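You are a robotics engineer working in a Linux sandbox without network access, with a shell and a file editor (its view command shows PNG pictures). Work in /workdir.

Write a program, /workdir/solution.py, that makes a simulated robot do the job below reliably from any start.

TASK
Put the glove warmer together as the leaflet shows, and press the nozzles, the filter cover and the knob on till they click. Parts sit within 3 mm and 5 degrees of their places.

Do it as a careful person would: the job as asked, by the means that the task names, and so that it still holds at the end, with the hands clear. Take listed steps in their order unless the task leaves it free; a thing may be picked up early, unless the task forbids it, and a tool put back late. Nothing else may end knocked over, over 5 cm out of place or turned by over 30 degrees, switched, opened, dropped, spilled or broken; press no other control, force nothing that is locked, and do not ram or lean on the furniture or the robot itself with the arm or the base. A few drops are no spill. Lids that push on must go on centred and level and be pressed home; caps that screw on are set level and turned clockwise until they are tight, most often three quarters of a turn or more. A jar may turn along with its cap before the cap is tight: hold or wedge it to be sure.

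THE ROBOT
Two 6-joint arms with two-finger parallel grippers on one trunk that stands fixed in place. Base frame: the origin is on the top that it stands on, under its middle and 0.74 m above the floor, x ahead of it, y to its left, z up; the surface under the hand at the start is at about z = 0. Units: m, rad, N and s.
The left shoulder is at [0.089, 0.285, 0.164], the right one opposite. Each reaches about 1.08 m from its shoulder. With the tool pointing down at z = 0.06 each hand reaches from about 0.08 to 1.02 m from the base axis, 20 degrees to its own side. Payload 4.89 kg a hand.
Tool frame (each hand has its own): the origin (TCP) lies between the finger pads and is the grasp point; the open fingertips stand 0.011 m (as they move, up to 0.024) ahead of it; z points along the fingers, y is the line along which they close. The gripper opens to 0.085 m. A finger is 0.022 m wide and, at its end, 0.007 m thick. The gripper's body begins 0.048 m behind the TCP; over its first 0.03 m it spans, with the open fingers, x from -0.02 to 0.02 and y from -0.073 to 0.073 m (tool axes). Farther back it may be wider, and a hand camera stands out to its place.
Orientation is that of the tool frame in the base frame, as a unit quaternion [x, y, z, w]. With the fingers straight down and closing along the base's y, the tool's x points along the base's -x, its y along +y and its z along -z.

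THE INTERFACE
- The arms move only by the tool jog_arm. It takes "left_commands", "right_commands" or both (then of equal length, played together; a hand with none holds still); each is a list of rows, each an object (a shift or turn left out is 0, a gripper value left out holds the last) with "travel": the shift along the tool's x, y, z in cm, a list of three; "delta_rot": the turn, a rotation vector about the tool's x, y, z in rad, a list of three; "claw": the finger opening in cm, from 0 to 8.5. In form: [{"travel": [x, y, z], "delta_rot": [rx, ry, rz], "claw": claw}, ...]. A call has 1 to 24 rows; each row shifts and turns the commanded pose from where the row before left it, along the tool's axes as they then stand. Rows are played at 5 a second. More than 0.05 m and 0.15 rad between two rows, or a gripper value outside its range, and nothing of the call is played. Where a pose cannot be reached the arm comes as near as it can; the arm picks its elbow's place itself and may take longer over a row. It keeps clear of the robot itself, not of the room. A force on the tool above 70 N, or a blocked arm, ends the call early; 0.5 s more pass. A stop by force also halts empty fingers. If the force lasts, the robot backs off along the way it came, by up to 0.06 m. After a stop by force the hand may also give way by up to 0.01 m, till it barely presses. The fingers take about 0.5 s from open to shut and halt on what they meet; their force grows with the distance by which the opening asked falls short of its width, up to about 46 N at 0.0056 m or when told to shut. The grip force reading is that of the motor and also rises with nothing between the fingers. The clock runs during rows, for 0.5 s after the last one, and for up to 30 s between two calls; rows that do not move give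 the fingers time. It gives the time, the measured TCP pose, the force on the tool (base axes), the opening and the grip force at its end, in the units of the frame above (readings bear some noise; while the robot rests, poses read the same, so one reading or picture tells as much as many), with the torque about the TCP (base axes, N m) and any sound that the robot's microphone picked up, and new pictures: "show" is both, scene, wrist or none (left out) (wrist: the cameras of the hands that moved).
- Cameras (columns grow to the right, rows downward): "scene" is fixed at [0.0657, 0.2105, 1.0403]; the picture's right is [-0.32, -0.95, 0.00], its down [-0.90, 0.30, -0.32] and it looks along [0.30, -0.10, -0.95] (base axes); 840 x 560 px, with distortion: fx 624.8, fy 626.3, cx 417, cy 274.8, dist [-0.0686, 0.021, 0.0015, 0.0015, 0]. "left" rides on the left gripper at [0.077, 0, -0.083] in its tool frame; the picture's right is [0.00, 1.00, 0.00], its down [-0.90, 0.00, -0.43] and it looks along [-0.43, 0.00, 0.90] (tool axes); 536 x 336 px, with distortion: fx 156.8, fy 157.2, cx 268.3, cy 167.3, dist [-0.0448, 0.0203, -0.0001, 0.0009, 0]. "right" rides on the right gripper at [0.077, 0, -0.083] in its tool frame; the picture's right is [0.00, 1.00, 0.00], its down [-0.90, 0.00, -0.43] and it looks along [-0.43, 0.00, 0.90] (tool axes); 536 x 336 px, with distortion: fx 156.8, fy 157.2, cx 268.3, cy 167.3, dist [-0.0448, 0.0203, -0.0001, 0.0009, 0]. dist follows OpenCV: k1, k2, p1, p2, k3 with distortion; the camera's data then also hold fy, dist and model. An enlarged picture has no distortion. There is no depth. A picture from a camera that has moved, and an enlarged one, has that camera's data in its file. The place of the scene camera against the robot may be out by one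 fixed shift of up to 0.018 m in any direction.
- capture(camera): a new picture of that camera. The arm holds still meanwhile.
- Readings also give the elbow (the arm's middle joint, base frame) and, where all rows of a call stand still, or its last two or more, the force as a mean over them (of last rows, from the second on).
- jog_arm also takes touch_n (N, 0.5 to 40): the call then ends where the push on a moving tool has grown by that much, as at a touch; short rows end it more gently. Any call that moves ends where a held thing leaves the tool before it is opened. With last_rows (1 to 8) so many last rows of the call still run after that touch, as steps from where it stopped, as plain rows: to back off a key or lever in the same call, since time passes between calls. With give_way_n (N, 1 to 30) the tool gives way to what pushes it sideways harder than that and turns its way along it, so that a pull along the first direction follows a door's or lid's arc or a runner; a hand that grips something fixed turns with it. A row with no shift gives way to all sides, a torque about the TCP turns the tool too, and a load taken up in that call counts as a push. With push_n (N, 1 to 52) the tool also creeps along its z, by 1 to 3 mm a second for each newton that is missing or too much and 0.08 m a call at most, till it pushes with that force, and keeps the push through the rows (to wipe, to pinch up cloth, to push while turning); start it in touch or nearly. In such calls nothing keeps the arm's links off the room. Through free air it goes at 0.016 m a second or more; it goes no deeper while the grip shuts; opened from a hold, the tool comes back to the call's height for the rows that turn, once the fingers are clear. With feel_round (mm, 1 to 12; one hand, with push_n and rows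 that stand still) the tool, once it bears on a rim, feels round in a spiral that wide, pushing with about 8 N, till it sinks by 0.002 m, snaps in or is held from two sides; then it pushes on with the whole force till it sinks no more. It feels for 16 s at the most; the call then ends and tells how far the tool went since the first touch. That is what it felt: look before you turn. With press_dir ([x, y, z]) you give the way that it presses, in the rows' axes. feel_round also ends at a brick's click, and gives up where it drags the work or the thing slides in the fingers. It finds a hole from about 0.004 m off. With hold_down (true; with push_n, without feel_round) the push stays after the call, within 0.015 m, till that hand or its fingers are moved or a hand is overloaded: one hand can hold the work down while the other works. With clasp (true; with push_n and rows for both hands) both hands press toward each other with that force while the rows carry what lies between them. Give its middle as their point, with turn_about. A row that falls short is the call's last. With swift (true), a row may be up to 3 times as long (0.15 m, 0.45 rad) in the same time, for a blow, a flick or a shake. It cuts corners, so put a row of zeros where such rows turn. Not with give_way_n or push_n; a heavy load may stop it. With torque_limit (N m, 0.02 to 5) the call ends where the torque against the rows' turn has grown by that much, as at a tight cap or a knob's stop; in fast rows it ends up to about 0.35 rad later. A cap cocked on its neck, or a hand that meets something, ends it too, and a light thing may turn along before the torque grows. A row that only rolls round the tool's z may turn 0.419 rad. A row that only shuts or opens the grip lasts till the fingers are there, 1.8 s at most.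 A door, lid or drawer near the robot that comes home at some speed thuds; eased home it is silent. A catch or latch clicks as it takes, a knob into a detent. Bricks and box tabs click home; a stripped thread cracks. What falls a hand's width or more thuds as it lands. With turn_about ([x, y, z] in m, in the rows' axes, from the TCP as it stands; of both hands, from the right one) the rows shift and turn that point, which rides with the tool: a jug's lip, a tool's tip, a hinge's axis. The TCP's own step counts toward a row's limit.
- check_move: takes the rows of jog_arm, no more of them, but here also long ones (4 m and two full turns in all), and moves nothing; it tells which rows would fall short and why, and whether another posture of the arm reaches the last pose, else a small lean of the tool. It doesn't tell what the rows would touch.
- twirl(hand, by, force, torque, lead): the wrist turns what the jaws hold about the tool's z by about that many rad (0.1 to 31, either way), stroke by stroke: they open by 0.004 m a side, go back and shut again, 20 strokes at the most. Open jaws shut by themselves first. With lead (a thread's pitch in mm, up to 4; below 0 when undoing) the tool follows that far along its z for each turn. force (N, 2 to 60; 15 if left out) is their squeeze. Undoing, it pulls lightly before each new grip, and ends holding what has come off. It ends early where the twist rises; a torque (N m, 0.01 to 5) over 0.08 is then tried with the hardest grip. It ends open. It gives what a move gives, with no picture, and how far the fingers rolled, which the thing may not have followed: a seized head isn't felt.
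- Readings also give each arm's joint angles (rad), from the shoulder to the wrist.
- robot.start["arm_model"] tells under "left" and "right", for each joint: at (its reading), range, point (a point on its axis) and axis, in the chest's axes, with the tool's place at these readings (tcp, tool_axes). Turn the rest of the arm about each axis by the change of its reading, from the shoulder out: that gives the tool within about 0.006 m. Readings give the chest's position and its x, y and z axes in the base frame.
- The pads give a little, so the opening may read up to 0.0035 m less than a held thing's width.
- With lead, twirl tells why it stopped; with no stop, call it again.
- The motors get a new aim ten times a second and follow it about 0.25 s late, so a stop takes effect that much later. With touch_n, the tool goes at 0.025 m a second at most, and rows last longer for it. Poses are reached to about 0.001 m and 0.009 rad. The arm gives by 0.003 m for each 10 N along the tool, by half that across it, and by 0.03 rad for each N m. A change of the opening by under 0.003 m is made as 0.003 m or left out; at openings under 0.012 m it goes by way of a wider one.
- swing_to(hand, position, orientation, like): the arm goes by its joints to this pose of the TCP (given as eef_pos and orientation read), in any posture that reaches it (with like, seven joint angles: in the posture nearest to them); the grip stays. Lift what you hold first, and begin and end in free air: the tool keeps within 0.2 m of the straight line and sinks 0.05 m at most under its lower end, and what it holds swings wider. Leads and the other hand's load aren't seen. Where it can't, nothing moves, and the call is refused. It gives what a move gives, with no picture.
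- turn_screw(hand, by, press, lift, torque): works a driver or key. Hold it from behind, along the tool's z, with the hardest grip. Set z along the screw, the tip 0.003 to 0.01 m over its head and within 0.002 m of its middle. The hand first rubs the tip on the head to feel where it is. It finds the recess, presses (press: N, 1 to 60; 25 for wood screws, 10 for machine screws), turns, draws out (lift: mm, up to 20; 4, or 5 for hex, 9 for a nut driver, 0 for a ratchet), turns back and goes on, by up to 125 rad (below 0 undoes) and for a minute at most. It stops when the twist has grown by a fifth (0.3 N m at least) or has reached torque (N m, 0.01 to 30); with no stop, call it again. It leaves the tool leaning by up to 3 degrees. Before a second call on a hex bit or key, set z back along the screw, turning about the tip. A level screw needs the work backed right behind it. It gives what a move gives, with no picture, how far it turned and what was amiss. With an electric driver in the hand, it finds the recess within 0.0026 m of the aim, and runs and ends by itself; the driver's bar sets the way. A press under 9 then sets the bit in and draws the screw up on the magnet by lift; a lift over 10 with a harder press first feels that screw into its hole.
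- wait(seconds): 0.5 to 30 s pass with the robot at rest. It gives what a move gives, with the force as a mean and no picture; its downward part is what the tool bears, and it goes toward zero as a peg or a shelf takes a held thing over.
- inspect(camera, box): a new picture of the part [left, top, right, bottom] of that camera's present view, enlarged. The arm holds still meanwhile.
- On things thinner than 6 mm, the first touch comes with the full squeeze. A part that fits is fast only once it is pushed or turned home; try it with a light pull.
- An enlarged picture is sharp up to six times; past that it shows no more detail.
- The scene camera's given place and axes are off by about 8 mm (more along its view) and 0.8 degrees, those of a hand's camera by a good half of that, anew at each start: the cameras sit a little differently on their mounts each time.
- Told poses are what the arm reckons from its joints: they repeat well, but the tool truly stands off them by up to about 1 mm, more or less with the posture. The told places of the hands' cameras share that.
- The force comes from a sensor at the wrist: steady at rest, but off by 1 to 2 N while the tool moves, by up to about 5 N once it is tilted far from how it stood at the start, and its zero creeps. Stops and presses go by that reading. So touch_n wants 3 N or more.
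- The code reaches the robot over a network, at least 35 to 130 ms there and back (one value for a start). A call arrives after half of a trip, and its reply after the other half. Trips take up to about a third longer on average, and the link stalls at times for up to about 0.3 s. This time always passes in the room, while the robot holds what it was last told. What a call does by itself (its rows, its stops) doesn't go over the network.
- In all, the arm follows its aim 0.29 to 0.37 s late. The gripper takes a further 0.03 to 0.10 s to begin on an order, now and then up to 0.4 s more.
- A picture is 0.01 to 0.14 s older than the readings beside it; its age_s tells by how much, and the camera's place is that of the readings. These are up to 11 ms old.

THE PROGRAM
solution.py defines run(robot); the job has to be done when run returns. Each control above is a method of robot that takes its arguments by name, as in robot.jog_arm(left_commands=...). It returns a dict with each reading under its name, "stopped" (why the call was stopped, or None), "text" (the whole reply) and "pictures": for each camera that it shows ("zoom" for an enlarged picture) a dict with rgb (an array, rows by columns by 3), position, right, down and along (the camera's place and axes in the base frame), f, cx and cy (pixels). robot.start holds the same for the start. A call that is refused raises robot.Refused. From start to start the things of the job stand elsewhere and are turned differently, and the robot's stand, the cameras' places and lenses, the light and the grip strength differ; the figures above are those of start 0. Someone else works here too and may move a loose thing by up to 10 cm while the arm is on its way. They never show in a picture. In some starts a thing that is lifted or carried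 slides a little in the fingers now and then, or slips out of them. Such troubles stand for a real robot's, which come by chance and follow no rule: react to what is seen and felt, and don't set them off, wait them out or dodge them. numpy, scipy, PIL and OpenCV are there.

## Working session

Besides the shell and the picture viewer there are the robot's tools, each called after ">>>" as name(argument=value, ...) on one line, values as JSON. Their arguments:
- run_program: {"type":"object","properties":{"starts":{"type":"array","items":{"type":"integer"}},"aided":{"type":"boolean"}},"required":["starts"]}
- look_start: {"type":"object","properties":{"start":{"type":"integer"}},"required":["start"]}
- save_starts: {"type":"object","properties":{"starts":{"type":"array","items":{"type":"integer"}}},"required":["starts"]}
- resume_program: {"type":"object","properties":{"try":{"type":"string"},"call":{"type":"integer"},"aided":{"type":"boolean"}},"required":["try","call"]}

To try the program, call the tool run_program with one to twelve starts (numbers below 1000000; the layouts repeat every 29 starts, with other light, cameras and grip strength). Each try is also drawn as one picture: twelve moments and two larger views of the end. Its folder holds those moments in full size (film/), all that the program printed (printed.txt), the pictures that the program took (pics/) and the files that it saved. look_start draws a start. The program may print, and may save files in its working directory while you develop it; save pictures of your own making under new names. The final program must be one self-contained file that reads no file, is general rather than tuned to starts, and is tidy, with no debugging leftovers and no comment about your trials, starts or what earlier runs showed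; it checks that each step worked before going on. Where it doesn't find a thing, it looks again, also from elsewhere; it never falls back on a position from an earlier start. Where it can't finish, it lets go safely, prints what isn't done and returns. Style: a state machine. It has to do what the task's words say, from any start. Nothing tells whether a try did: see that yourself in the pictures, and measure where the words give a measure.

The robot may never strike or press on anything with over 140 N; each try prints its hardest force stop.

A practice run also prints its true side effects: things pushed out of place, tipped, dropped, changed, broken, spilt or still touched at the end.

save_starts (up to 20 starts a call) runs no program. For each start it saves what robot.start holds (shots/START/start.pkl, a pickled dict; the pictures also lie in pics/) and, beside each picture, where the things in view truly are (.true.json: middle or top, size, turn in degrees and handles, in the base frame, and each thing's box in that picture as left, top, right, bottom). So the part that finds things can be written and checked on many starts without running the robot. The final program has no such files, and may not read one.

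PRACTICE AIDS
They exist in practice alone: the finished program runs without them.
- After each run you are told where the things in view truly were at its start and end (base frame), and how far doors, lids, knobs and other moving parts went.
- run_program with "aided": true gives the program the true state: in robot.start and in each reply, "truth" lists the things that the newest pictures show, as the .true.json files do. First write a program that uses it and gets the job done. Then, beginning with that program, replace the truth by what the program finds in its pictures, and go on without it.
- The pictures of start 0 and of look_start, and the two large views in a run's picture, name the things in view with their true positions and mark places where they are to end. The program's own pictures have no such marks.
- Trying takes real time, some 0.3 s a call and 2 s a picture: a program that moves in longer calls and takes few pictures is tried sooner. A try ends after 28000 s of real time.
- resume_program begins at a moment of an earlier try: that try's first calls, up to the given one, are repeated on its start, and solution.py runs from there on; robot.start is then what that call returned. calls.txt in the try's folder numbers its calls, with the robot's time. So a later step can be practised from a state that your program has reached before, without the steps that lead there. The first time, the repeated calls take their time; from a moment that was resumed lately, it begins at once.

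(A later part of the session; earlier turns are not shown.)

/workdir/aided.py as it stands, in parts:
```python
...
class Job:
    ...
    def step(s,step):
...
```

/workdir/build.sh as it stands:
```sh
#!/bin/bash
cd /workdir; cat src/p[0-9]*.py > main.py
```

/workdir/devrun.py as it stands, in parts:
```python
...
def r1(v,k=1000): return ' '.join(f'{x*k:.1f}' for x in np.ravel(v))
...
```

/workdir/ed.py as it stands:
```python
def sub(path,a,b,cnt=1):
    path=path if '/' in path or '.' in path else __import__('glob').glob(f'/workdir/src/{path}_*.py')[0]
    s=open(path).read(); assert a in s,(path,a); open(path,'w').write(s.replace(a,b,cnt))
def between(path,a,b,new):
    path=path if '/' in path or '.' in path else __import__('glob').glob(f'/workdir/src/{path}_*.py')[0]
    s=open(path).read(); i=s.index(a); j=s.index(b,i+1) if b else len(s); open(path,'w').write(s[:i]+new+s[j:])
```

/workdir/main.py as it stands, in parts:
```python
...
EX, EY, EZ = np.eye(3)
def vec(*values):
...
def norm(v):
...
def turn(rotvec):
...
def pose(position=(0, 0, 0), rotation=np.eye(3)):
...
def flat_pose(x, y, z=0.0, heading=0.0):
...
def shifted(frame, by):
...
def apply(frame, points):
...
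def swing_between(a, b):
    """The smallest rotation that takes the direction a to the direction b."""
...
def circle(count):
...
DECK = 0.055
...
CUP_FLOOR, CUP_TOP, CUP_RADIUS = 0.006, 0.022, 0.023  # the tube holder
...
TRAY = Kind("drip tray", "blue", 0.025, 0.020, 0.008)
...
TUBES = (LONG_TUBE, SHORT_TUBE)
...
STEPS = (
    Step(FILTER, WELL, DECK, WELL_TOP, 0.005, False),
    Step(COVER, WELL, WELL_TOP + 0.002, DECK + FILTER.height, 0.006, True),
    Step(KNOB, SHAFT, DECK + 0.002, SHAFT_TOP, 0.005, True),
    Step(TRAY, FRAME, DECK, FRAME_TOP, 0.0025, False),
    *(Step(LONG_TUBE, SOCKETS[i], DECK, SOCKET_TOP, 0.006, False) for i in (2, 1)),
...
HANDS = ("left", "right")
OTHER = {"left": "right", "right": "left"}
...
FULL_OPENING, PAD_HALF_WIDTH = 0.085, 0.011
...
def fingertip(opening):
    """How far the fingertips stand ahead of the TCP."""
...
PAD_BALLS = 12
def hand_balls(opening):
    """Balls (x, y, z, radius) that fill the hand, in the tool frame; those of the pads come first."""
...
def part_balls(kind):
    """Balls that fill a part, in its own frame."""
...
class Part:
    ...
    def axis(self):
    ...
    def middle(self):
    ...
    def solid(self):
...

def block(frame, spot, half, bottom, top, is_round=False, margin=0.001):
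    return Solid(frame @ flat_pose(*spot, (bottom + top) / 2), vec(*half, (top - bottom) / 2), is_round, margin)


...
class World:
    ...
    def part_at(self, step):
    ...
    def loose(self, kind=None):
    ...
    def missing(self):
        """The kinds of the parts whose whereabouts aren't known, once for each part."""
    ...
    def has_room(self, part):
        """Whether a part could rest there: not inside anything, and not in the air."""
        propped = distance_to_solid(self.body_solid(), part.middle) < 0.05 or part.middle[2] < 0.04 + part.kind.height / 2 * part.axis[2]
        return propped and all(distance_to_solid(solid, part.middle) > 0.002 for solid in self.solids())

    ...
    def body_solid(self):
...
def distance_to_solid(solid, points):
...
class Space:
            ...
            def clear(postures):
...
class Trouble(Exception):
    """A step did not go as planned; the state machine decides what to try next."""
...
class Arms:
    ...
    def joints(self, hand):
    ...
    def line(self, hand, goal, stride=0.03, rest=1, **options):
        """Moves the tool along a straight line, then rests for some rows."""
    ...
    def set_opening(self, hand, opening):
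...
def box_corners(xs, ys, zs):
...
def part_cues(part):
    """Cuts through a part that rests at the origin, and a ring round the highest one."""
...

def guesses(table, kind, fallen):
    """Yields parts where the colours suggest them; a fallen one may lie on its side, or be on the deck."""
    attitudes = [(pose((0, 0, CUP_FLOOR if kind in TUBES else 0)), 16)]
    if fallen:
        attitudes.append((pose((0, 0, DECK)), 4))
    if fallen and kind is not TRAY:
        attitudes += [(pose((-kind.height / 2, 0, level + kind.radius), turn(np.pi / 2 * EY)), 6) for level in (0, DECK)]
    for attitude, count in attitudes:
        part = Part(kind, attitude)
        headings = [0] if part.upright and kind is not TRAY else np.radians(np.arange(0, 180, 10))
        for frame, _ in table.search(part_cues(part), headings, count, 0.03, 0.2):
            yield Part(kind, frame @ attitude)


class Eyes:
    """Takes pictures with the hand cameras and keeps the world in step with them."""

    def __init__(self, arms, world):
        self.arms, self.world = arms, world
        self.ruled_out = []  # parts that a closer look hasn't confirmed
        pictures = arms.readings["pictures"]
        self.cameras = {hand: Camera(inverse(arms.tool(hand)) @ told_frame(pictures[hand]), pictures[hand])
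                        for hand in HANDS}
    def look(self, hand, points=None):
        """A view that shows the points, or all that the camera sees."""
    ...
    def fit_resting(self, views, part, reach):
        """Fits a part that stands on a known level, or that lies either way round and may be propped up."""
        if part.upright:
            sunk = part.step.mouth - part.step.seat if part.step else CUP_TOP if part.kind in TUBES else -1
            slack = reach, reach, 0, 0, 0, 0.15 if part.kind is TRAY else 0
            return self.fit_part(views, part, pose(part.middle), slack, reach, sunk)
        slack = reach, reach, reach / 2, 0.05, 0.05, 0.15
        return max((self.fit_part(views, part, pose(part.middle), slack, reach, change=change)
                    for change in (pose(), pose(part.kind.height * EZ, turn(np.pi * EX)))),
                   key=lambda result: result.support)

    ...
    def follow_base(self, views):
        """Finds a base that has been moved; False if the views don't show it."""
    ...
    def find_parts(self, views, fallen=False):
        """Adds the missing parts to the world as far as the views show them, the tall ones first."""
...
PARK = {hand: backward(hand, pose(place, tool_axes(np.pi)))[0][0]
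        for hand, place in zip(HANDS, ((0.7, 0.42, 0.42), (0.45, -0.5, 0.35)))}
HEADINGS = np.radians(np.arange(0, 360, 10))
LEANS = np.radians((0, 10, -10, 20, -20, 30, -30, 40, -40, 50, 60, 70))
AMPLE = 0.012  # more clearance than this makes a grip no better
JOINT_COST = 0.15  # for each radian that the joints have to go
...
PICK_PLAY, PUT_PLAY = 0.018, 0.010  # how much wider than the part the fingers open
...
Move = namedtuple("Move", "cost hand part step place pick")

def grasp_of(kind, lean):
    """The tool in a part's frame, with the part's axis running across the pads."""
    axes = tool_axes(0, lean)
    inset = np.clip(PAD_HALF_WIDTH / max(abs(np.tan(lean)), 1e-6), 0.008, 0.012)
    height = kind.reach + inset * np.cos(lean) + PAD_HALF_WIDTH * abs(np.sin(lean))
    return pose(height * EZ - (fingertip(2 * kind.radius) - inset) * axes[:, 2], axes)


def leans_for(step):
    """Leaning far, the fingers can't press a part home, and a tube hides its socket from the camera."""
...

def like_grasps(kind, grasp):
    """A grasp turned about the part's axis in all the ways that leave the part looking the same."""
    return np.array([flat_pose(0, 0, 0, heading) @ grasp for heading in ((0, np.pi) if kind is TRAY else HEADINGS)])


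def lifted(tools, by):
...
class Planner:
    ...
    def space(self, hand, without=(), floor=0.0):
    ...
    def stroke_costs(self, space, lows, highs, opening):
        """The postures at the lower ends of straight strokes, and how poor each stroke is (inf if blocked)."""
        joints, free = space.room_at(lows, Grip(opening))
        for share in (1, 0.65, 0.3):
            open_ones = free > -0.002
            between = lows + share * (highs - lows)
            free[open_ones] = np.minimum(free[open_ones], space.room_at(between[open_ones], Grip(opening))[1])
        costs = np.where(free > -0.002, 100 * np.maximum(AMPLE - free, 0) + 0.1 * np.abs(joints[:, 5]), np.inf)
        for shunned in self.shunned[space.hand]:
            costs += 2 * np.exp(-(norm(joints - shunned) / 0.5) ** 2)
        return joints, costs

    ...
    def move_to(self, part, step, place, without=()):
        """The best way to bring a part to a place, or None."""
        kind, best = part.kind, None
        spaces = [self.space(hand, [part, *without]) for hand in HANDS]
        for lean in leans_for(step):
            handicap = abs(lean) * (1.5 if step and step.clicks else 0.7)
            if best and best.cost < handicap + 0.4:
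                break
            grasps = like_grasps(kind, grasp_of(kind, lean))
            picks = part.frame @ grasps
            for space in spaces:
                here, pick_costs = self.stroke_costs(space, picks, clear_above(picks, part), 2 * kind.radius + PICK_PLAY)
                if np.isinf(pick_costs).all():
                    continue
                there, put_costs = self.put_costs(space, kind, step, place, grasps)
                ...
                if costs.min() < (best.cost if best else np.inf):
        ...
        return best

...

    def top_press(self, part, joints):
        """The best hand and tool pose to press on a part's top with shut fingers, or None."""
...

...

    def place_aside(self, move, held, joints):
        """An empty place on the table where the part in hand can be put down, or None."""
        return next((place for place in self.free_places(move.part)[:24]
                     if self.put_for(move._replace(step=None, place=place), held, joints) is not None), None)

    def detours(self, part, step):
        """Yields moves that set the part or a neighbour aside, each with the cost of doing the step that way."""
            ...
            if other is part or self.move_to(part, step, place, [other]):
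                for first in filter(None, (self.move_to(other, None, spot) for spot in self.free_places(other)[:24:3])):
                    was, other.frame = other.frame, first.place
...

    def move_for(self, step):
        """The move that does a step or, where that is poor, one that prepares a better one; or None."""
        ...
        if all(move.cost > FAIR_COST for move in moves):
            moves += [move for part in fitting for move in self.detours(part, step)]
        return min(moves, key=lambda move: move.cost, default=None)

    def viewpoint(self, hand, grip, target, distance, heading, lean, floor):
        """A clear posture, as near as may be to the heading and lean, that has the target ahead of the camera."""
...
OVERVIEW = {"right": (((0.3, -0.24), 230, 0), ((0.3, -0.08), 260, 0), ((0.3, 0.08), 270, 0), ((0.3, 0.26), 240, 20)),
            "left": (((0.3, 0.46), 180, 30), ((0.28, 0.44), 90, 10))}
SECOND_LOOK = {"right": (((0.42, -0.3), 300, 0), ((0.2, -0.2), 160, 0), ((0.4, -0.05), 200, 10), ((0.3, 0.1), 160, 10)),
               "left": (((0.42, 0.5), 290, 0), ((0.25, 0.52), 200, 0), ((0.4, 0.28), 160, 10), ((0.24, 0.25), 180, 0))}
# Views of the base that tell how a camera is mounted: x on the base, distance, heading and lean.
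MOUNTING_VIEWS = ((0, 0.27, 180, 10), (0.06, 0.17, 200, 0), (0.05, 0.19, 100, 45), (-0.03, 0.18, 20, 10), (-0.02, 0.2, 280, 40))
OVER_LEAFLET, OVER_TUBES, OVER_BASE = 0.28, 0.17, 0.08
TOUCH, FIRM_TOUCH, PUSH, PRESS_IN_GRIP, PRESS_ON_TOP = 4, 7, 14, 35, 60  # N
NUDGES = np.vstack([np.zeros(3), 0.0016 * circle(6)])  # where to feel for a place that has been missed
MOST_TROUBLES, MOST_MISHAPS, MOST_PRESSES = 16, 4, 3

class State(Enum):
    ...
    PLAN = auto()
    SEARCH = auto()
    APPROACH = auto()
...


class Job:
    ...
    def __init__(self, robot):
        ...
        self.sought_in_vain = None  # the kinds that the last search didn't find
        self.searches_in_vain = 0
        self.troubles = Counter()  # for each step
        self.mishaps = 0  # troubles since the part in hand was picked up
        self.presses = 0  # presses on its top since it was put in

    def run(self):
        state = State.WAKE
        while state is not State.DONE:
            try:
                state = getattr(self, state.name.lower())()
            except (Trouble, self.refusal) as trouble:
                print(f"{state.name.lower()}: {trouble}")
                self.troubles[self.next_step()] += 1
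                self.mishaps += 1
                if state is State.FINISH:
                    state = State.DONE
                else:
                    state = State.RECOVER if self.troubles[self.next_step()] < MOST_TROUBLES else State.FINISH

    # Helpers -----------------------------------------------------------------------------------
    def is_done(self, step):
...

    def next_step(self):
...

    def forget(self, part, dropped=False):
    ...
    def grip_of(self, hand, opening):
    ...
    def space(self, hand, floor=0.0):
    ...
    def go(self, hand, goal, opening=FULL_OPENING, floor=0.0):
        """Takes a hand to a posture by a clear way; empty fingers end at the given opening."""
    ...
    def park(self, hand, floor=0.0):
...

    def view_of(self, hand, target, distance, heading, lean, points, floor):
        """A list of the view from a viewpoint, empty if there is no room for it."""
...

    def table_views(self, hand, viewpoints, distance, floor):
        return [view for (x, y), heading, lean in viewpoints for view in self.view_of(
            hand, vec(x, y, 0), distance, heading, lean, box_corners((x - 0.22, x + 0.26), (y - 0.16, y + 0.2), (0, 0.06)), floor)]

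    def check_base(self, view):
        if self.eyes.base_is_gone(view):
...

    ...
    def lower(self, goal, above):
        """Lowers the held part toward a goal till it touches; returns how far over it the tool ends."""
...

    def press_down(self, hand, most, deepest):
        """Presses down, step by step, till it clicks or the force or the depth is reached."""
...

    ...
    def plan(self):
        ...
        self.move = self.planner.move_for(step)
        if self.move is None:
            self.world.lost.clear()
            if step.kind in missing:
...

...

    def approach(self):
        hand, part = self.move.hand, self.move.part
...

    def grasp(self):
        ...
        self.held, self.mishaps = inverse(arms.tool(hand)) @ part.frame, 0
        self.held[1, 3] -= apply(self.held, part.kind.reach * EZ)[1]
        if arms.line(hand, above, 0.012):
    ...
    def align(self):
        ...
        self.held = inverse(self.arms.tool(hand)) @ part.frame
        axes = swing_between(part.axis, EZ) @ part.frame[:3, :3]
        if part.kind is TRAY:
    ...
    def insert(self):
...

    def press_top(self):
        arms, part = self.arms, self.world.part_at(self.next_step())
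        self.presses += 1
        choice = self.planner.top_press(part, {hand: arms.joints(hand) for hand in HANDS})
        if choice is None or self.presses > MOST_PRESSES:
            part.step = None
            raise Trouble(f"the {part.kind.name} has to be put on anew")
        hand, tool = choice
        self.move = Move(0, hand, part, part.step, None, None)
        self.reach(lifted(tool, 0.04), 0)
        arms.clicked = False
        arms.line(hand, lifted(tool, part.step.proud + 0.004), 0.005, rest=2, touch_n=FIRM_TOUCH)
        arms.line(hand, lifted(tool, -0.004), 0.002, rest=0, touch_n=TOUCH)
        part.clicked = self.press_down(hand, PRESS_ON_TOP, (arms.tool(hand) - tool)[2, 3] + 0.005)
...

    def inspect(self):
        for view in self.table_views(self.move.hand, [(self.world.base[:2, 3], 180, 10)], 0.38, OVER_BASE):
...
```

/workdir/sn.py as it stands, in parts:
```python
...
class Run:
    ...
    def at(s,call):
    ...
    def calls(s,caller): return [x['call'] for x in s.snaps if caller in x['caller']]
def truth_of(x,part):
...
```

```bash
cd /workdir && for s in 1 3; do sed -n '/DROP/,$p' runs/025_start$s/log.txt | grep -vE '^recover|^    peak|^press' | cut -c1-170 | uniq | head -62; echo; done
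```

```text
    DROP long tube at [0.422 0.322 0.208]
carry: dropped on purpose
plan [204-203] t=302.9 cpu 0.0 
    #210 long tube sup 0.36 sight 0.27 moved -1.2 -3.3 0.0 tilt 0.0 | err -88.2 -161.3 68.0 tilt 90
search [204-210] t=312.3 cpu 1.3 
plan [211-210] t=312.3 cpu 0.3 == long tube left cost 0.5 lean 0 pick 140 at [0.355 0.382 0.006] 
    #214 base(1) sup 0.94 sight 0.55 moved 0.4 -0.8 yaw -81.72 | err 1.3 -1.0 yaw -82.0
    #216 long tube sup 0.86 sight 1.00 moved 1.7 0.4 0.0 tilt 0.0 | err 1.3 0.1 0.0 tilt 0
grasp [217-222] t=332.9 cpu 0.0 gap 0.0315
    #226 base(1) sup 0.96 sight 0.17 moved -0.1 -0.5 yaw -81.78 | err 0.8 -0.7 yaw -82.0
    #228 long tube sup 0.87 sight 0.84 moved -0.7 1.3 -0.0 tilt 0.2 | err 1.4 -0.7 0.3 tilt 0
    #228 long tube sup 0.88 sight 0.84 moved -0.8 1.3 0.1 tilt 0.2 | err 1.4 -0.6 0.4 tilt 0
    #228 long tube sup 0.50 sight 0.82 moved -1.4 1.2 -16.4 tilt 3.5 | err 1.3 -0.0 -16.1 tilt 0
    #228 long tube sup 0.53 sight 0.84 moved -0.8 1.2 -17.7 tilt 3.3 | err 1.3 -0.6 -17.4 tilt 0
    #228 long tube sup 0.89 sight 0.84 moved -0.8 1.3 0.1 tilt 0.1 | err 1.4 -0.6 0.4 tilt 0
    #233 base(1) sup 0.95 sight 0.35 moved -0.6 0.5 yaw -81.85 | err 0.2 -0.1 yaw -82.0
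insert [229-233] t=347.0 cpu 0.1 off 0.2 -0.3 -0.0 rot 0.2 0.0 0.0 F [-0.2  1.1  1.6] -> PRESS
    #241 long tube sup 0.96 sight 1.00 moved 0.1 -0.4 0.0 tilt 0.0 | err 0.8 -0.8 -0.0 tilt 0
plan [242-241] t=355.6 cpu 3.7 == long tube left cost 4.3 lean 70 pick -79 at [0.415 0.326 0.015] ASIDE
    #246 base(1) sup 1.00 sight 0.23 moved 0.6 -0.1 yaw -81.77 | err 1.4 -0.7 yaw -82.0
    #248 long tube sup 0.90 sight 1.00 moved -0.2 -0.5 -0.5 tilt 89.4 | err -0.2 -0.7 0.7 tilt 90
    #248 long tube sup 0.80 sight 1.00 moved -0.4 1.7 -0.4 tilt 89.1 | err -0.4 1.5 0.8 tilt 90
grasp [249-253] t=380.1 cpu 0.0 gap 0.0308
    #257 long tube sup 0.93 sight 0.83 moved 0.9 0.3 -0.1 tilt 0.1 | err 0.8 -0.1 1.6 tilt 0
set_down [258-259] t=395.3 cpu 0.0 off 0.6 -0.5 1.5 rot 0.1 0.2 0.0 F [-0.4  1.6  1.6] -> RELEASE
    #263 long tube sup 0.96 sight 1.00 moved 0.2 0.2 0.0 tilt 0.0 | err 0.2 0.2 0.0 tilt 0
plan [264-263] t=399.1 cpu 0.1 == long tube left cost 0.4 lean 0 pick 160 at [0.42 0.5  0.  ] 
    #267 base(1) sup 0.95 sight 0.36 moved 1.1 -0.9 yaw -81.67 | err 1.9 -1.5 yaw -82.0
    #269 long tube sup 0.94 sight 1.00 moved 0.4 -0.5 0.0 tilt 0.0 | err 0.5 -0.3 0.0 tilt 0
grasp [270-274] t=414.8 cpu 0.0 gap 0.0312
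    #278 base(1) sup 0.95 sight 0.17 moved 0.2 0.1 yaw -81.78 | err 1.0 -0.5 yaw -82.0
    #280 long tube sup 0.87 sight 0.82 moved -0.5 1.3 0.0 tilt 0.3 | err 0.6 -0.3 -0.1 tilt 0
    #280 long tube sup 0.87 sight 0.81 moved -0.8 1.3 0.4 tilt 0.2 | err 0.6 -0.1 0.2 tilt 0
    #280 long tube sup 0.87 sight 0.81 moved -0.8 1.3 0.4 tilt 0.2 | err 0.6 -0.0 0.3 tilt 0
    #280 long tube sup 0.86 sight 0.80 moved -0.8 1.3 0.3 tilt 0.2 | err 0.6 -0.1 0.2 tilt 0
    #280 long tube sup 0.47 sight 0.83 moved -0.6 1.1 -16.7 tilt 3.1 | err 0.4 -0.4 -16.8 tilt 0
    #280 long tube sup 0.47 sight 0.83 moved -0.8 1.2 -17.5 tilt 3.4 | err 0.4 -0.2 -17.7 tilt 0
    #280 long tube sup 0.85 sight 0.31 moved -2.9 2.0 38.0 tilt 7.0 | err 1.1 2.2 37.9 tilt 0
    #286 base(1) sup 1.00 sight 0.21 moved -0.4 0.3 yaw -81.77 | err 0.6 -0.2 yaw -82.0
insert [281-286] t=430.4 cpu 0.1 off -0.1 0.3 -0.2 rot -0.2 -0.1 -0.0 F [-0.6  0.5  1.7] -> PRESS
    #294 long tube sup 0.86 sight 1.00 moved 0.3 -0.2 0.0 tilt 0.0 | err 1.6 -0.3 -0.0 tilt 0
plan [295-294] t=439.0 cpu 1.5 == short tube left cost 0.9 lean -10 pick -40 at [0.288 0.375 0.006] 
    #299 base(1) sup 0.99 sight 0.25 moved 0.0 0.3 yaw -81.84 | err 1.0 -0.2 yaw -82.0
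    #301 short tube sup 0.96 sight 1.00 moved 1.5 0.5 0.0 tilt 0.0 | err -0.2 -0.3 -0.5 tilt 0
grasp [302-305] t=459.5 cpu 0.0 gap 0.0315
   >> 306 462.7 None thud
    DROP short tube at [0.328 0.321 0.199]
carry: dropped on purpose
plan [309-308] t=464.8 cpu 0.0 
search [309-315] t=476.2 cpu 1.0 
plan [316-315] t=476.2 cpu 0.8 == short tube left cost 1.2 lean 20 pick 130 at [0.223 0.369 0.006] 
    #319 base(1) sup 0.00 sight 0.03 moved 0.0 0.0 yaw -81.78 | err 1.0 -0.5 yaw -82.0
    #321 short tube sup 0.98 sight 1.00 moved 2.0 1.0 0.0 tilt 0.0 | err 0.9 0.0 -0.5 tilt 0
grasp [322-326] t=495.8 cpu 0.0 gap 0.0304
    #330 base(1) sup 0.99 sight 0.28 moved -0.3 0.1 yaw -81.79 | err 0.7 -0.5 yaw -82.0
    #332 short tube sup 0.89 sight 0.73 moved -1.0 1.3 0.0 tilt 0.4 | err 1.5 -0.4 0.7 tilt 0
    #332 short tube sup 0.89 sight 0.73 moved -1.1 1.3 0.4 tilt 0.3 | err 1.5 -0.3 1.1 tilt 0
    #332 short tube sup 0.89 sight 0.73 moved -1.1 1.3 0.3 tilt 0.3 | err 1.5 -0.3 1.1 tilt 0
    #332 short tube sup 0.89 sight 0.73 moved -1.1 1.3 0.3 tilt 0.3 | err 1.5 -0.3 1.0 tilt 0
    #332 short tube sup 0.89 sight 0.73 moved -1.0 1.3 0.3 tilt 0.3 | err 1.5 -0.3 1.0 tilt 0
    #332 short tube sup 0.89 sight 0.73 moved -1.1 1.3 0.4 tilt 0.3 | err 1.5 -0.3 1.2 tilt 0
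    #337 base(1) sup 1.00 sight 0.03 moved -0.4 0.4 yaw -81.67 | err 0.3 -0.0 yaw -82.0

    DROP long tube at [0.412 0.308 0.209]
carry: dropped on purpose
plan [222-221] t=329.7 cpu 0.0 
    #228 long tube sup 0.36 sight 1.00 moved -7.9 -0.9 0.0 tilt 0.0 | err -76.9 -1.9 68.0 tilt 90
    #228 long tube sup 0.39 sight 0.60 moved -12.6 -10.2 0.0 tilt 0.0 | err -101.6 -103.2 68.0 tilt 90
    #228 long tube sup 0.49 sight 0.20 moved -4.0 4.5 0.0 tilt 0.0 | err -109.0 -124.5 68.0 tilt 90
search [222-228] t=339.0 cpu 1.2 
plan [229-228] t=339.0 cpu 0.4 == long tube left cost 0.5 lean 0 pick 140 at [0.351 0.373 0.006] 
    #232 base(1) sup 0.84 sight 0.62 moved 0.4 -0.1 yaw -103.65 | err 0.7 1.0 yaw -104.0
    #234 long tube sup 0.93 sight 1.00 moved 0.1 -0.2 0.0 tilt 0.0 | err 0.7 1.1 0.0 tilt 0
grasp [235-241] t=360.1 cpu 0.0 gap 0.0315
    #245 base(1) sup 0.95 sight 0.20 moved 0.1 0.2 yaw -103.61 | err 0.3 1.2 yaw -104.0
    #247 long tube sup 0.92 sight 0.84 moved -0.5 -0.1 0.0 tilt 0.6 | err -0.4 0.5 0.1 tilt 0
    #253 base(1) sup 0.86 sight 0.35 moved -0.5 0.0 yaw -103.86 | err -0.2 1.2 yaw -104.0
insert [248-253] t=375.5 cpu 0.1 off -0.2 -0.4 -0.1 rot -0.0 -0.0 -0.1 F [-0.3  0.2  1.7] -> PRESS
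    #261 long tube sup 0.95 sight 1.00 moved -0.1 -0.7 0.0 tilt 0.0 | err 0.3 0.9 -0.0 tilt 0
plan [262-261] t=384.1 cpu 0.3 == long tube left cost 2.5 lean -40 pick 84 at [0.411 0.334 0.016] 
    #265 base(1) sup 0.99 sight 0.22 moved 0.2 -0.2 yaw -103.73 | err 0.5 1.0 yaw -104.0
    #267 long tube sup 1.00 sight 1.00 moved 0.7 0.1 1.1 tilt 88.1 | err -0.1 0.6 3.0 tilt 90
    #267 long tube sup 0.80 sight 1.00 moved 0.7 0.5 -0.5 tilt 88.4 | err -0.0 1.0 1.5 tilt 90
grasp [268-271] t=399.8 cpu 0.0 gap 0.0318
    #275 base(1) sup 0.99 sight 0.21 moved -0.2 -0.4 yaw -103.61 | err 0.1 0.8 yaw -104.0
    #277 long tube sup 0.87 sight 0.84 moved -0.0 -0.1 0.1 tilt 0.3 | err -0.5 2.7 -0.5 tilt 2
    #277 long tube sup 0.88 sight 0.83 moved -0.5 -0.2 0.2 tilt 0.6 | err -0.6 3.2 -0.4 tilt 2
    #277 long tube sup 0.88 sight 0.84 moved -0.6 -0.1 0.2 tilt 0.7 | err -0.5 3.3 -0.4 tilt 2
    #277 long tube sup 0.61 sight 0.82 moved 1.7 -0.1 -14.4 tilt 0.8 | err -0.2 1.1 -14.9 tilt 2
    #277 long tube sup 0.63 sight 0.82 moved 1.7 -0.1 -14.4 tilt 0.7 | err -0.2 1.1 -14.9 tilt 2
    #277 long tube sup 0.51 sight 0.86 moved 2.7 0.0 -25.8 tilt 1.5 | err 0.1 0.1 -26.4 tilt 2
    #277 long tube sup 0.70 sight 0.85 moved -0.3 -0.1 9.3 tilt 4.5 | err -0.5 3.0 8.7 tilt 2
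    #282 base(1) sup 0.97 sight 0.11 moved 0.1 0.0 yaw -103.52 | err 0.2 0.8 yaw -104.0
insert [278-282] t=414.8 cpu 0.1 off -0.2 0.8 -0.2 rot -0.1 -0.2 -0.1 F [-0.5  0.2  3. ] -> PRESS
    #290 long tube sup 0.79 sight 1.00 moved 0.1 0.4 0.0 tilt 0.0 | err -0.3 0.4 -0.0 tilt 0
plan [291-290] t=423.3 cpu 1.2 == short tube left cost 0.9 lean -10 pick -50 at [0.285 0.37  0.006] 
    #295 base(1) sup 1.00 sight 0.13 moved 0.3 0.4 yaw -103.70 | err 0.3 1.2 yaw -104.0
    #297 short tube sup 0.96 sight 1.00 moved -1.2 -0.1 0.0 tilt 0.0 | err -1.3 0.5 -0.5 tilt 0
grasp [298-301] t=443.6 cpu 0.0 gap 0.0304
    DROP short tube at [0.32  0.317 0.188]
carry: dropped on purpose
plan [306-305] t=450.6 cpu 0.0 
    #312 short tube sup 0.36 sight 1.00 moved 3.4 -12.7 0.0 tilt 0.0 | err 2.4 18.3 8.5 tilt 41
    #312 short tube sup 0.47 sight 1.00 moved -3.2 -2.7 -31.4 tilt 71.0 | err 3.8 -11.7 -7.5 tilt 41
search [306-312] t=461.8 cpu 1.1 
plan [313-312] t=461.8 cpu 0.6 == short tube left cost 1.2 lean 20 pick 140 at [0.218 0.366 0.006] 
    #316 base(1) sup 0.00 sight 0.01 moved 0.0 0.0 yaw -103.61 | err 0.1 0.8 yaw -104.0
    #318 short tube sup 0.96 sight 1.00 moved 0.8 0.6 0.0 tilt 0.0 | err -0.0 1.6 -0.5 tilt 0
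grasp [319-323] t=480.4 cpu 0.0 gap 0.0315
    #327 base(1) sup 1.00 sight 0.30 moved 0.1 0.2 yaw -103.69 | err 0.3 1.0 yaw -104.0
    #329 short tube sup 0.89 sight 0.77 moved -0.5 0.0 -0.0 tilt 0.4 | err 0.3 1.1 -0.5 tilt 0
    #329 short tube sup 0.89 sight 0.77 moved -0.5 0.0 -0.1 tilt 0.5 | err 0.3 1.1 -0.6 tilt 0
    #329 short tube sup 0.89 sight 0.77 moved -0.5 0.0 -0.1 tilt 0.5 | err 0.3 1.0 -0.7 tilt 0
    #329 short tube sup 0.89 sight 0.77 moved -0.5 0.0 -0.2 tilt 0.5 | err 0.3 1.0 -0.7 tilt 0
    #329 short tube sup 0.89 sight 0.77 moved -0.4 0.0 -0.2 tilt 0.5 | err 0.3 1.0 -0.7 tilt 0
    #329 short tube sup 0.89 sight 0.77 moved -0.5 0.0 -0.1 tilt 0.5 | err 0.3 1.1 -0.6 tilt 0
    #334 base(1) sup 0.88 sight 0.07 moved -0.3 0.8 yaw -103.35 | err 0.1 1.8 yaw -104.0
insert [330-334] t=497.2 cpu 0.0 off -0.1 0.7 -0.2 rot 0.0 0.1 0.1 F [ 0.1 -1.2  0.1] -> PRESS
    #342 short tube sup 0.94 sight 1.00 moved -0.2 -0.1 0.0 tilt 0.0 | err 0.7 0.3 -0.5 tilt 0
plan: there is no room to take the short tube
Not done: short tube, orange nozzle, orange nozzle, teal nozzle, teal nozzle.
finish [358-359] t=545.1 cpu 0.0 
```

View /workdir/runs/025_start3/film.png

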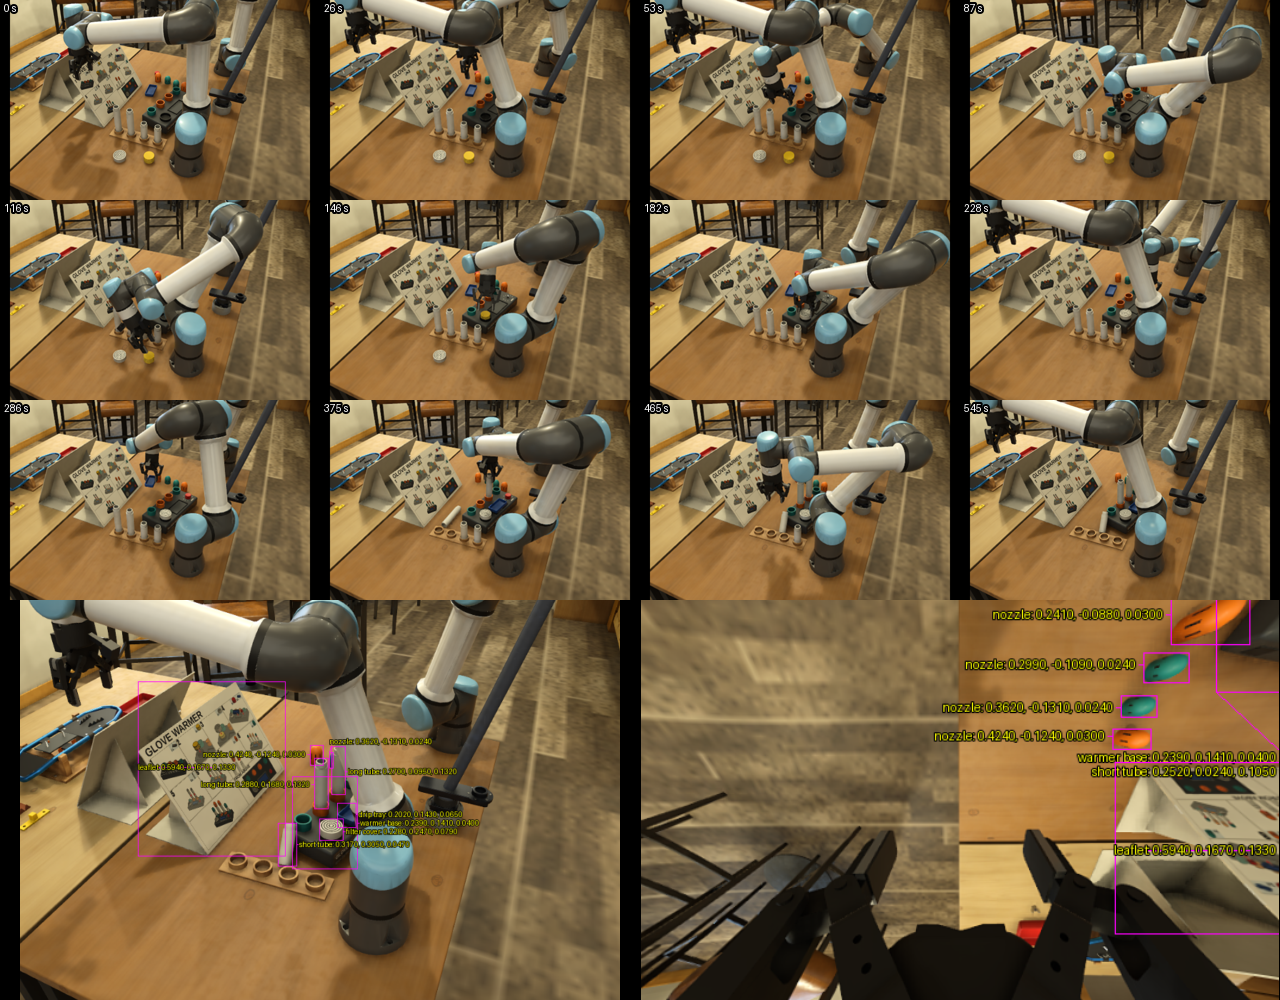

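```bash
cd /workdir && cat > w/e2.py <<'E'
import sys; sys.path.insert(0,'/workdir')
from ed import *
sub('p2','''        propped = distance_to_solid(self.body_solid(), part.middle) < 0.05 or part.middle[2] < 0.04 + part.kind.height / 2 * part.axis[2]
''','''        low = part.middle[2] - part.kind.height / 2 * abs(part.axis[2]) < 0.04
        propped = low or distance_to_solid(self.body_solid(), part.middle) < 0.05
''')
sub('p2','''def block(''','''def resting(kind, tilt, level=0.0):
    """The frame of a part that rests on a level with its middle over the origin, tilted toward x."""
    axes = turn(tilt * EY)
    height = level + kind.height / 2 * np.cos(tilt) + kind.radius * np.sin(tilt)
    return pose(height * EZ - kind.height / 2 * axes[:, 2], axes)


def block(''')
between('p5','def guesses(','class Eyes','''def guesses(table, kind, fallen):
    """Yields parts where the colours suggest them; a fallen one may lie, lean or be on the deck."""
    attitudes = [(0, CUP_FLOOR if kind in TUBES else 0, 16)]  # tilt in degrees, level and how many to try
    if fallen:
        attitudes.append((0, DECK, 4))
    if fallen and kind is not TRAY:
        attitudes += [(90, 0, 6), (90, DECK, 4), (68, 0, 4), (42, 0, 4)]
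    for tilt, level, count in attitudes:
        attitude = resting(kind, np.radians(tilt), level)
        headings = np.radians(np.arange(0, 180 if tilt == 90 or kind is TRAY else 360 if tilt else 1, 10))
        for frame, _ in table.search(part_cues(Part(kind, attitude)), headings, count, 0.03, 0.2):
            yield Part(kind, frame @ attitude)


''')
sub('p5','slack = reach, reach, reach / 2, 0.05, 0.05, 0.15','slack = reach, reach, reach / 2, 0.12, 0.12, 0.15')
sub('p6','40, -40, 50, 60, 70))','40, -40, 50, 60, -60, 70, -75, 90, -90))')
between('p6','def grasp_of(','def like_grasps(','''def grasp_of(kind, lean, reach):
    """The tool in a part's frame, with the part's axis running across the pads."""
    axes = tool_axes(0, lean)
    inset = np.clip(PAD_HALF_WIDTH / max(abs(np.tan(lean)), 1e-6), 0.008, 0.012)
    height = reach + inset * np.cos(lean) + PAD_HALF_WIDTH * abs(np.sin(lean))
    return pose(height * EZ - (fingertip(2 * kind.radius) - inset) * axes[:, 2], axes)


def grasps_for(part, step):
    """Yields the ways to hold a part, each with its handicap, the plainest first.

    Leaning far, the fingers can't press a part home, and a tube hides its socket from the camera.
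    """
    kind, balls = part.kind, hand_balls(2 * part.kind.radius)[PAD_BALLS:]
    most = 35 if step and step.clicks else 55 if step and kind in TUBES else 75 if part.upright else 95
    for lean in LEANS[np.abs(LEANS) < np.radians(most)]:
        for reach in [kind.reach] if part.upright else np.arange(kind.reach, 0, -0.027):
            grasp = grasp_of(kind, lean, reach)
            if np.all(distance_to_solid(Part(kind, pose()).solid(), apply(grasp, balls[:, :3])) > balls[:, 3] - 0.004):
                yield abs(lean) * (1.5 if step and step.clicks else 0.7) + 3 * (kind.reach - reach), grasp


''')
sub('p6','''        for lean in leans_for(step):
            handicap = abs(lean) * (1.5 if step and step.clicks else 0.7)
            if best and best.cost < handicap + 0.4:
                break
            grasps = like_grasps(kind, grasp_of(kind, lean))
''','''        for handicap, grasp in grasps_for(part, step):
            if best and best.cost < handicap + 0.4:
                continue
            grasps = like_grasps(kind, grasp)
''')
between('p6','    def top_press(','    def place_aside(','''    def fingertips_on(self, part, stroke, joints):
        """The best hand and tool pose to set the shut fingers on top of a part and move them by `stroke`, or None."""
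        rise = part.kind.height / 2 if part.upright else part.kind.radius / norm(part.axis[:2])
        top, choices = part.middle + rise * EZ - 0.1 * stroke, []
        for hand in HANDS:
            for lean in np.radians((0, 15, -15)):
                tools = np.array([pose(top - fingertip(0) * axes[:, 2], axes)
                                  for axes in (tool_axes(heading, lean) for heading in HEADINGS)])
                costs = 4 * abs(lean)
                for way in (0.04 * EZ, stroke):
                    there, more = self.stroke_costs(self.space(hand, [part]), tools, pose(way) @ tools, 0)
                    costs += more + JOINT_COST / 2 * np.abs(there - joints[hand]).sum(1)
                choices.append((costs.min(), hand, tools[costs.argmin()]))
        cost, hand, tool = min(choices, key=lambda choice: choice[0])
        return (hand, tool) if np.isfinite(cost) else None

    def way_out(self, part):
        """The level stroke that gives a part the most room."""
        strokes = 0.05 * circle(16)
        passed = np.linspace(0.2 * strokes, strokes, 5)[:, :, None] + apply(part.frame, part_balls(part.kind)[:, :3])
        room = np.min([distance_to_solid(solid, passed) for solid in self.world.solids([part])], 0)
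        return strokes[np.minimum(room, 0.06).min(2).mean(0).argmax()]

    def free_places(self, part, lying=False):
        """Empty places on the table, the nearest first."""
        spots = box_corners(np.arange(0.22, 0.56, 0.04), np.arange(-0.3, 0.56, 0.04), (0.03,))
        solids = self.world.solids() + [block(place, (0, 0), (0.03, 0.03), 0, 0.06) for place in self.taken_places]
        room = np.min([distance_to_solid(solid, spots) for solid in solids], 0)
        spots = spots[room > part.solid().half[2 if lying else 0] + 0.05]
        attitude = resting(part.kind, np.pi / 2 * lying)
        return [flat_pose(x, y) @ attitude for x, y, _ in spots[np.argsort(norm(spots - part.foot))]]

    def moves_aside(self, part, lying=False):
        return filter(None, (self.move_to(part, None, place) for place in self.free_places(part, lying)[:24:3]))

''')
sub('p6','''        return next((place for place in self.free_places(move.part)[:24]
''','''        return next((place for lying in (False, True) for place in self.free_places(move.part, lying)[:24]
''')
sub('p6','for first in filter(None, (self.move_to(other, None, spot) for spot in self.free_places(other)[:24:3])):','for first in self.moves_aside(other):')
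sub('p6','''            moves += [move for part in fitting for move in self.detours(part, step)]
''','''            moves += [move for part in fitting for move in self.detours(part, step)]
        if not moves:
            moves = [move for part in fitting if not part.upright for move in self.moves_aside(part, lying=True)]
''')
# ---- job
sub('p7','''MOST_TROUBLES, MOST_MISHAPS, MOST_PRESSES = 16, 4, 3''','''MOST_MISHAPS, MOST_PRESSES = 4, 3
PATIENCE, TROUBLE_TOLL = 200, 5  # the states that one step may take, and how many a trouble counts for''')
sub('p7','''        self.searches_in_vain = 0
        self.troubles = Counter()  # for each step
''','''        self.effort = Counter()  # the states spent on each step
        self.searches = self.dead_ends = 0
''')
between('p7','        while state is not State.DONE:','    # Helpers','''        while state is not State.DONE:
            self.effort[self.next_step()] += 1
            if self.effort[self.next_step()] > PATIENCE:
                state = State.FINISH
            try:
                state = getattr(self, state.name.lower())()
            except (Trouble, self.refusal) as trouble:
                print(f"{state.name.lower()}: {trouble}")
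                self.effort[self.next_step()] += TROUBLE_TOLL
                self.mishaps += 1
                state = State.DONE if state is State.FINISH else State.RECOVER

''')
between('p7','    def view_of(','    def check_base(','''    def views_of(self, hand, target, distance, heading, lean, regions, floor):
        """A view of each region from one viewpoint; none if there is no room for it."""
        posture = self.planner.viewpoint(hand, self.grip_of(hand, FULL_OPENING), target, distance, heading, lean, floor)
        if posture is None:
            return []
        self.park(OTHER[hand], floor)
        try:
            self.go(hand, posture, floor=floor)
        except NoWay:
            return []
        return [self.eyes.look(hand, points) for points in regions]

    def table_views(self, hand, viewpoints, distance, floor, regions=(WIDE,)):
        return [view for (x, y), heading, lean in viewpoints for view in self.views_of(
            hand, vec(x, y, 0), distance, heading, lean, [points + (x, y, 0) for points in regions], floor)]

''')
sub('p7','for view in self.view_of(\n                hand, apply(world.base, vec(x, 0, DECK)), distance + floor - OVER_BASE, heading, lean, corners, floor)]','for view in self.views_of(\n                hand, apply(world.base, vec(x, 0, DECK)), distance + floor - OVER_BASE, heading, lean, [corners], floor)]')
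sub('p7','# Views of the base that tell','''WIDE, CLOSE = box_corners((-0.22, 0.26), (-0.16, 0.2), (0, 0.06)), box_corners((-0.08, 0.08), (-0.08, 0.08), (0, 0.08))
# Views of the base that tell''')
sub('p7','''    def press_down(''','''    def touch_top(self, part, stroke):
        """Sets the shut fingers of a hand on top of a part; returns the tool pose that was expected for it."""
        arms = self.arms
        choice = self.planner.fingertips_on(part, stroke, {hand: arms.joints(hand) for hand in HANDS})
        if choice is None:
            raise Trouble(f"there is no room over the {part.kind.name}")
        hand, tool = choice
        self.move = Move(0, hand, part, part.step, None, None)
        self.reach(lifted(tool, 0.04), 0)
        arms.clicked = False
        arms.line(hand, lifted(tool, 0.015), 0.005, rest=2, touch_n=FIRM_TOUCH)
        arms.line(hand, lifted(tool, -0.006), 0.002, rest=0, touch_n=TOUCH)
        return tool

    def press_down(''')
between('p7','        if self.move is None:\n            self.world.lost','    def approach(','''        return State.APPROACH if self.move else State.MAKE_ROOM

    def make_room(self):
        """With no grip to be had, looks for the part anew; every other time it is first dragged toward the open."""
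        part = self.world.loose(self.next_step().kind)[0]
        self.dead_ends += 1
        try:
            if self.dead_ends % 2 == 0 and not (part.kind in TUBES and part.upright):
                stroke = self.planner.way_out(part)
                self.touch_top(part, stroke)
                hand = self.move.hand
                self.arms.line(hand, shifted(self.arms.tool(hand), stroke - 0.0015 * EZ), 0.005, touch_n=PUSH)
                self.rise(hand, 0.04)
        finally:
            self.forget(part, dropped=True)
            self.world.lost.clear()
        return State.SEARCH

    def search(self):
        """Looks for what is lost, first near where it was, then all over the table; each time from other sides."""
        world, veer = self.world, 50 * self.searches
        self.searches += 1
        hands = sorted(HANDS, key=lambda hand: (not self.move or hand != self.move.hand) == (self.held is None))
        floor = OVER_LEAFLET if self.base_lost else OVER_TUBES
        rounds = [(hand, viewpoints[hand], (WIDE,)) for viewpoints in (SECOND_LOOK, OVERVIEW) for hand in hands]
        if self.lost_near is not None:
            rounds.insert(0, (hands[0], [(self.lost_near[:2], heading, 10) for heading in (180, 280)], (WIDE, CLOSE)))
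        for hand, viewpoints, regions in rounds:
            viewpoints = [(spot, heading + veer, lean) for spot, heading, lean in viewpoints]
            views = self.table_views(hand, viewpoints, floor + 0.16, floor, regions)
            if views and self.base_lost:
                self.base_lost = not self.eyes.follow_base(views)
            if views and not self.base_lost:
                self.eyes.find_parts(views, fallen=self.lost_near is not None)
                if not world.missing():
                    return State.PLAN
        self.sought_in_vain = world.missing()
        self.eyes.ruled_out.clear()
        raise Trouble(f"the {'base' if self.base_lost else world.missing()[0].name} isn't in sight")

''')
sub('p7','    SEARCH = auto()','    MAKE_ROOM = auto()\n    SEARCH = auto()')
sub('p7','self.held[1, 3] -= apply(self.held, part.kind.reach * EZ)[1]','self.held[1, 3] -= apply(self.held, self.move.pick[2, 3] * EZ)[1]  # the pads centre it')
sub('p7','axes = swing_between(part.axis, EZ) @','axes = swing_between(part.axis, place[:3, 2]) @')
between('p7','    def press_top(','    def inspect(','''    def press_top(self):
        arms, part = self.arms, self.world.part_at(self.next_step())
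        self.presses += 1
        if self.presses > MOST_PRESSES:
            part.step = None
            raise Trouble(f"the {part.kind.name} has to be put on anew")
        tool, hand = self.touch_top(part, np.zeros(3)), self.move.hand
        part.clicked = self.press_down(hand, PRESS_ON_TOP, (arms.tool(hand) - tool)[2, 3] + 0.005)
        arms.line(hand, lifted(tool, 0.04), 0.01)
        arms.set_opening(hand, 2 * part.kind.radius + PUT_PLAY)
        return State.VERIFY

''')
E
python w/e2.py && ./build.sh && cat > w/t8.py <<'E'
import sys; sys.path.insert(0,'/workdir')
from sn import *
for name in sys.argv[1:]:
    R=Run(name); cs=R.calls('table_views')[-2:]; xs=[R.at(c) for c in cs]; x=xs[0]; t=time.time()
    x.eyes.find_parts([y.view for y in xs],True); p=x.world.parts[-1]; T=truth_of(xs[1],p) 
    print(name,cs,p.kind.name,r1(p.middle-T['centre']),np.degrees(np.arccos(p.axis[2])).round(),T['tilt'],x.eyes.fit_resting([y.view for y in xs],p,.005).support,time.time()-t)
    x=R.at(R.snaps[-1]['call']); x.world.loose(p.kind)[0].frame=p.frame; P=Planner(x.world); t=time.time(); m=P.move_for(STEPS[7]); p=x.world.loose(p.kind)[0]
    print(m and (m.cost,m.hand,m.step,m.place[:3,2:].T.round(2),np.degrees(np.arcsin(m.pick[2,0])),m.pick[2,3]),time.time()-t,P.way_out(p),P.fingertips_on(p,P.way_out(p),PARK))
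E
python w/t8.py 025_start1 025_start3; python t4.py 27 5
```

```text
025_start1 [312, 315] short tube 0.1 -0.6 0.6 90.0 90 0.875 1.4512622356414795
(np.float64(3.3454024452072026), 'left', None, array([[1.  , 0.  , 0.  ],
       [0.41, 0.54, 0.02]]), np.float64(nan), np.float64(0.014000000000000007)) 10.687110424041748 [ 0.04619398 -0.01913417  0.        ] ('left', array([[-0.98480775, -0.17364818, -0.        ,  0.32545067],
       [-0.17364818,  0.98480775, -0.        ,  0.28727326],
       [ 0.        ,  0.        , -1.        ,  0.05671812],
       [ 0.        ,  0.        ,  0.        ,  1.        ]]))
025_start3 [309, 312] short tube -0.3 -0.4 2.4 42.0 41 0.988950276243094 1.6589372158050537
(np.float64(1.3689749202348285), 'left', Step(kind=Kind(name='short tube', colour='white', radius=0.0159, height=0.099, reach=0.057), spot=(-0.111, 0.041), seat=0.055, mouth=0.079, proud=0.006, clicks=False), array([[0.  , 0.  , 1.  ],
       [0.31, 0.24, 0.05]]), np.float64(-9.999999999999995), np.float64(0.08210398515269095)) 1.7340192794799805 [0.05 0.   0.  ] ('left', array([[-1.00000000e+00,  1.22464680e-16, -0.00000000e+00,
         3.11736885e-01],
       [ 1.22464680e-16,  1.00000000e+00,  0.00000000e+00,
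         3.04615962e-01],
       [ 0.00000000e+00,  0.00000000e+00, -1.00000000e+00,
         9.75640360e-02],
       [ 0.00000000e+00,  0.00000000e+00,  0.00000000e+00,
         1.00000000e+00]]))
27  l60/4.8[aside short tube [0.42 0.22]] l40/1.9 l0/1.5 r0/1.5 l10/1.4 l0/0.2 l0/0.3 l0/0.2 l20/0.9 l0/0.9 l0/0.9 l20/1.8 -- 10.5
5  l40/2.5 l10/1.7 r0/1.6 l-10/1.5 l0/0.2 l0/0.3 l-20/1.0 l50/2.5 l0/0.9 l0/1.1 l0/1.7 l10/1.4 7.5/workdir/w/t8.py:8: RuntimeWarning: invalid value encountered in arcsin
  print(m and (m.cost,m.hand,m.step,m.place[:3,2:].T.round(2),np.degrees(np.arcsin(m.pick[2,0])),m.pick[2,3]),time.time()-t,P.way_out(p),P.fingertips_on(p,P.way_out(p),PARK))
```

```bash
cd /workdir && python - <<'E'
from ed import *
sub('p6','''        costs = np.where(free > -0.002, 100 * np.maximum(AMPLE - free, 0) + 0.1 * np.abs(joints[:, 5]), np.inf)
''','''        costs = np.where(free > -0.002, 100 * np.maximum(AMPLE - free, 0), np.inf)
        costs += 0.1 * np.abs(joints[:, 5]) + 3 * np.abs(lows[:, 2, 1])  # a rolled wrist; fingers at unlike heights
''')
sub('devrun.py','np.degrees(np.arcsin(m.pick[2,0]))','np.degrees(np.arcsin(np.clip(m.pick[2,0],-1,1)))')
E
./build.sh; cat > w/lg.sh <<'E'
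#!/bin/bash
# short log from the first match on
sed -n "/$2/,\$p" /workdir/runs/$1/log.txt | grep -E 'DROP|^plan.*==|^[a-z_]+: |^make_room|^search|^set_down|^let_go|^press_top|>>.*(thud|stopped)|Error|Not done|together' | grep -v 'as much' | cut -c1-150 | sed -E 's/ cpu [0-9.]+//' | uniq | head -${3:-70}
E
chmod +x w/lg.sh; echo '{"6":2,"7":1,"8":1,"9":4,"10":3,"11":6}' > w/drop.json
```

```text
(no output)
```

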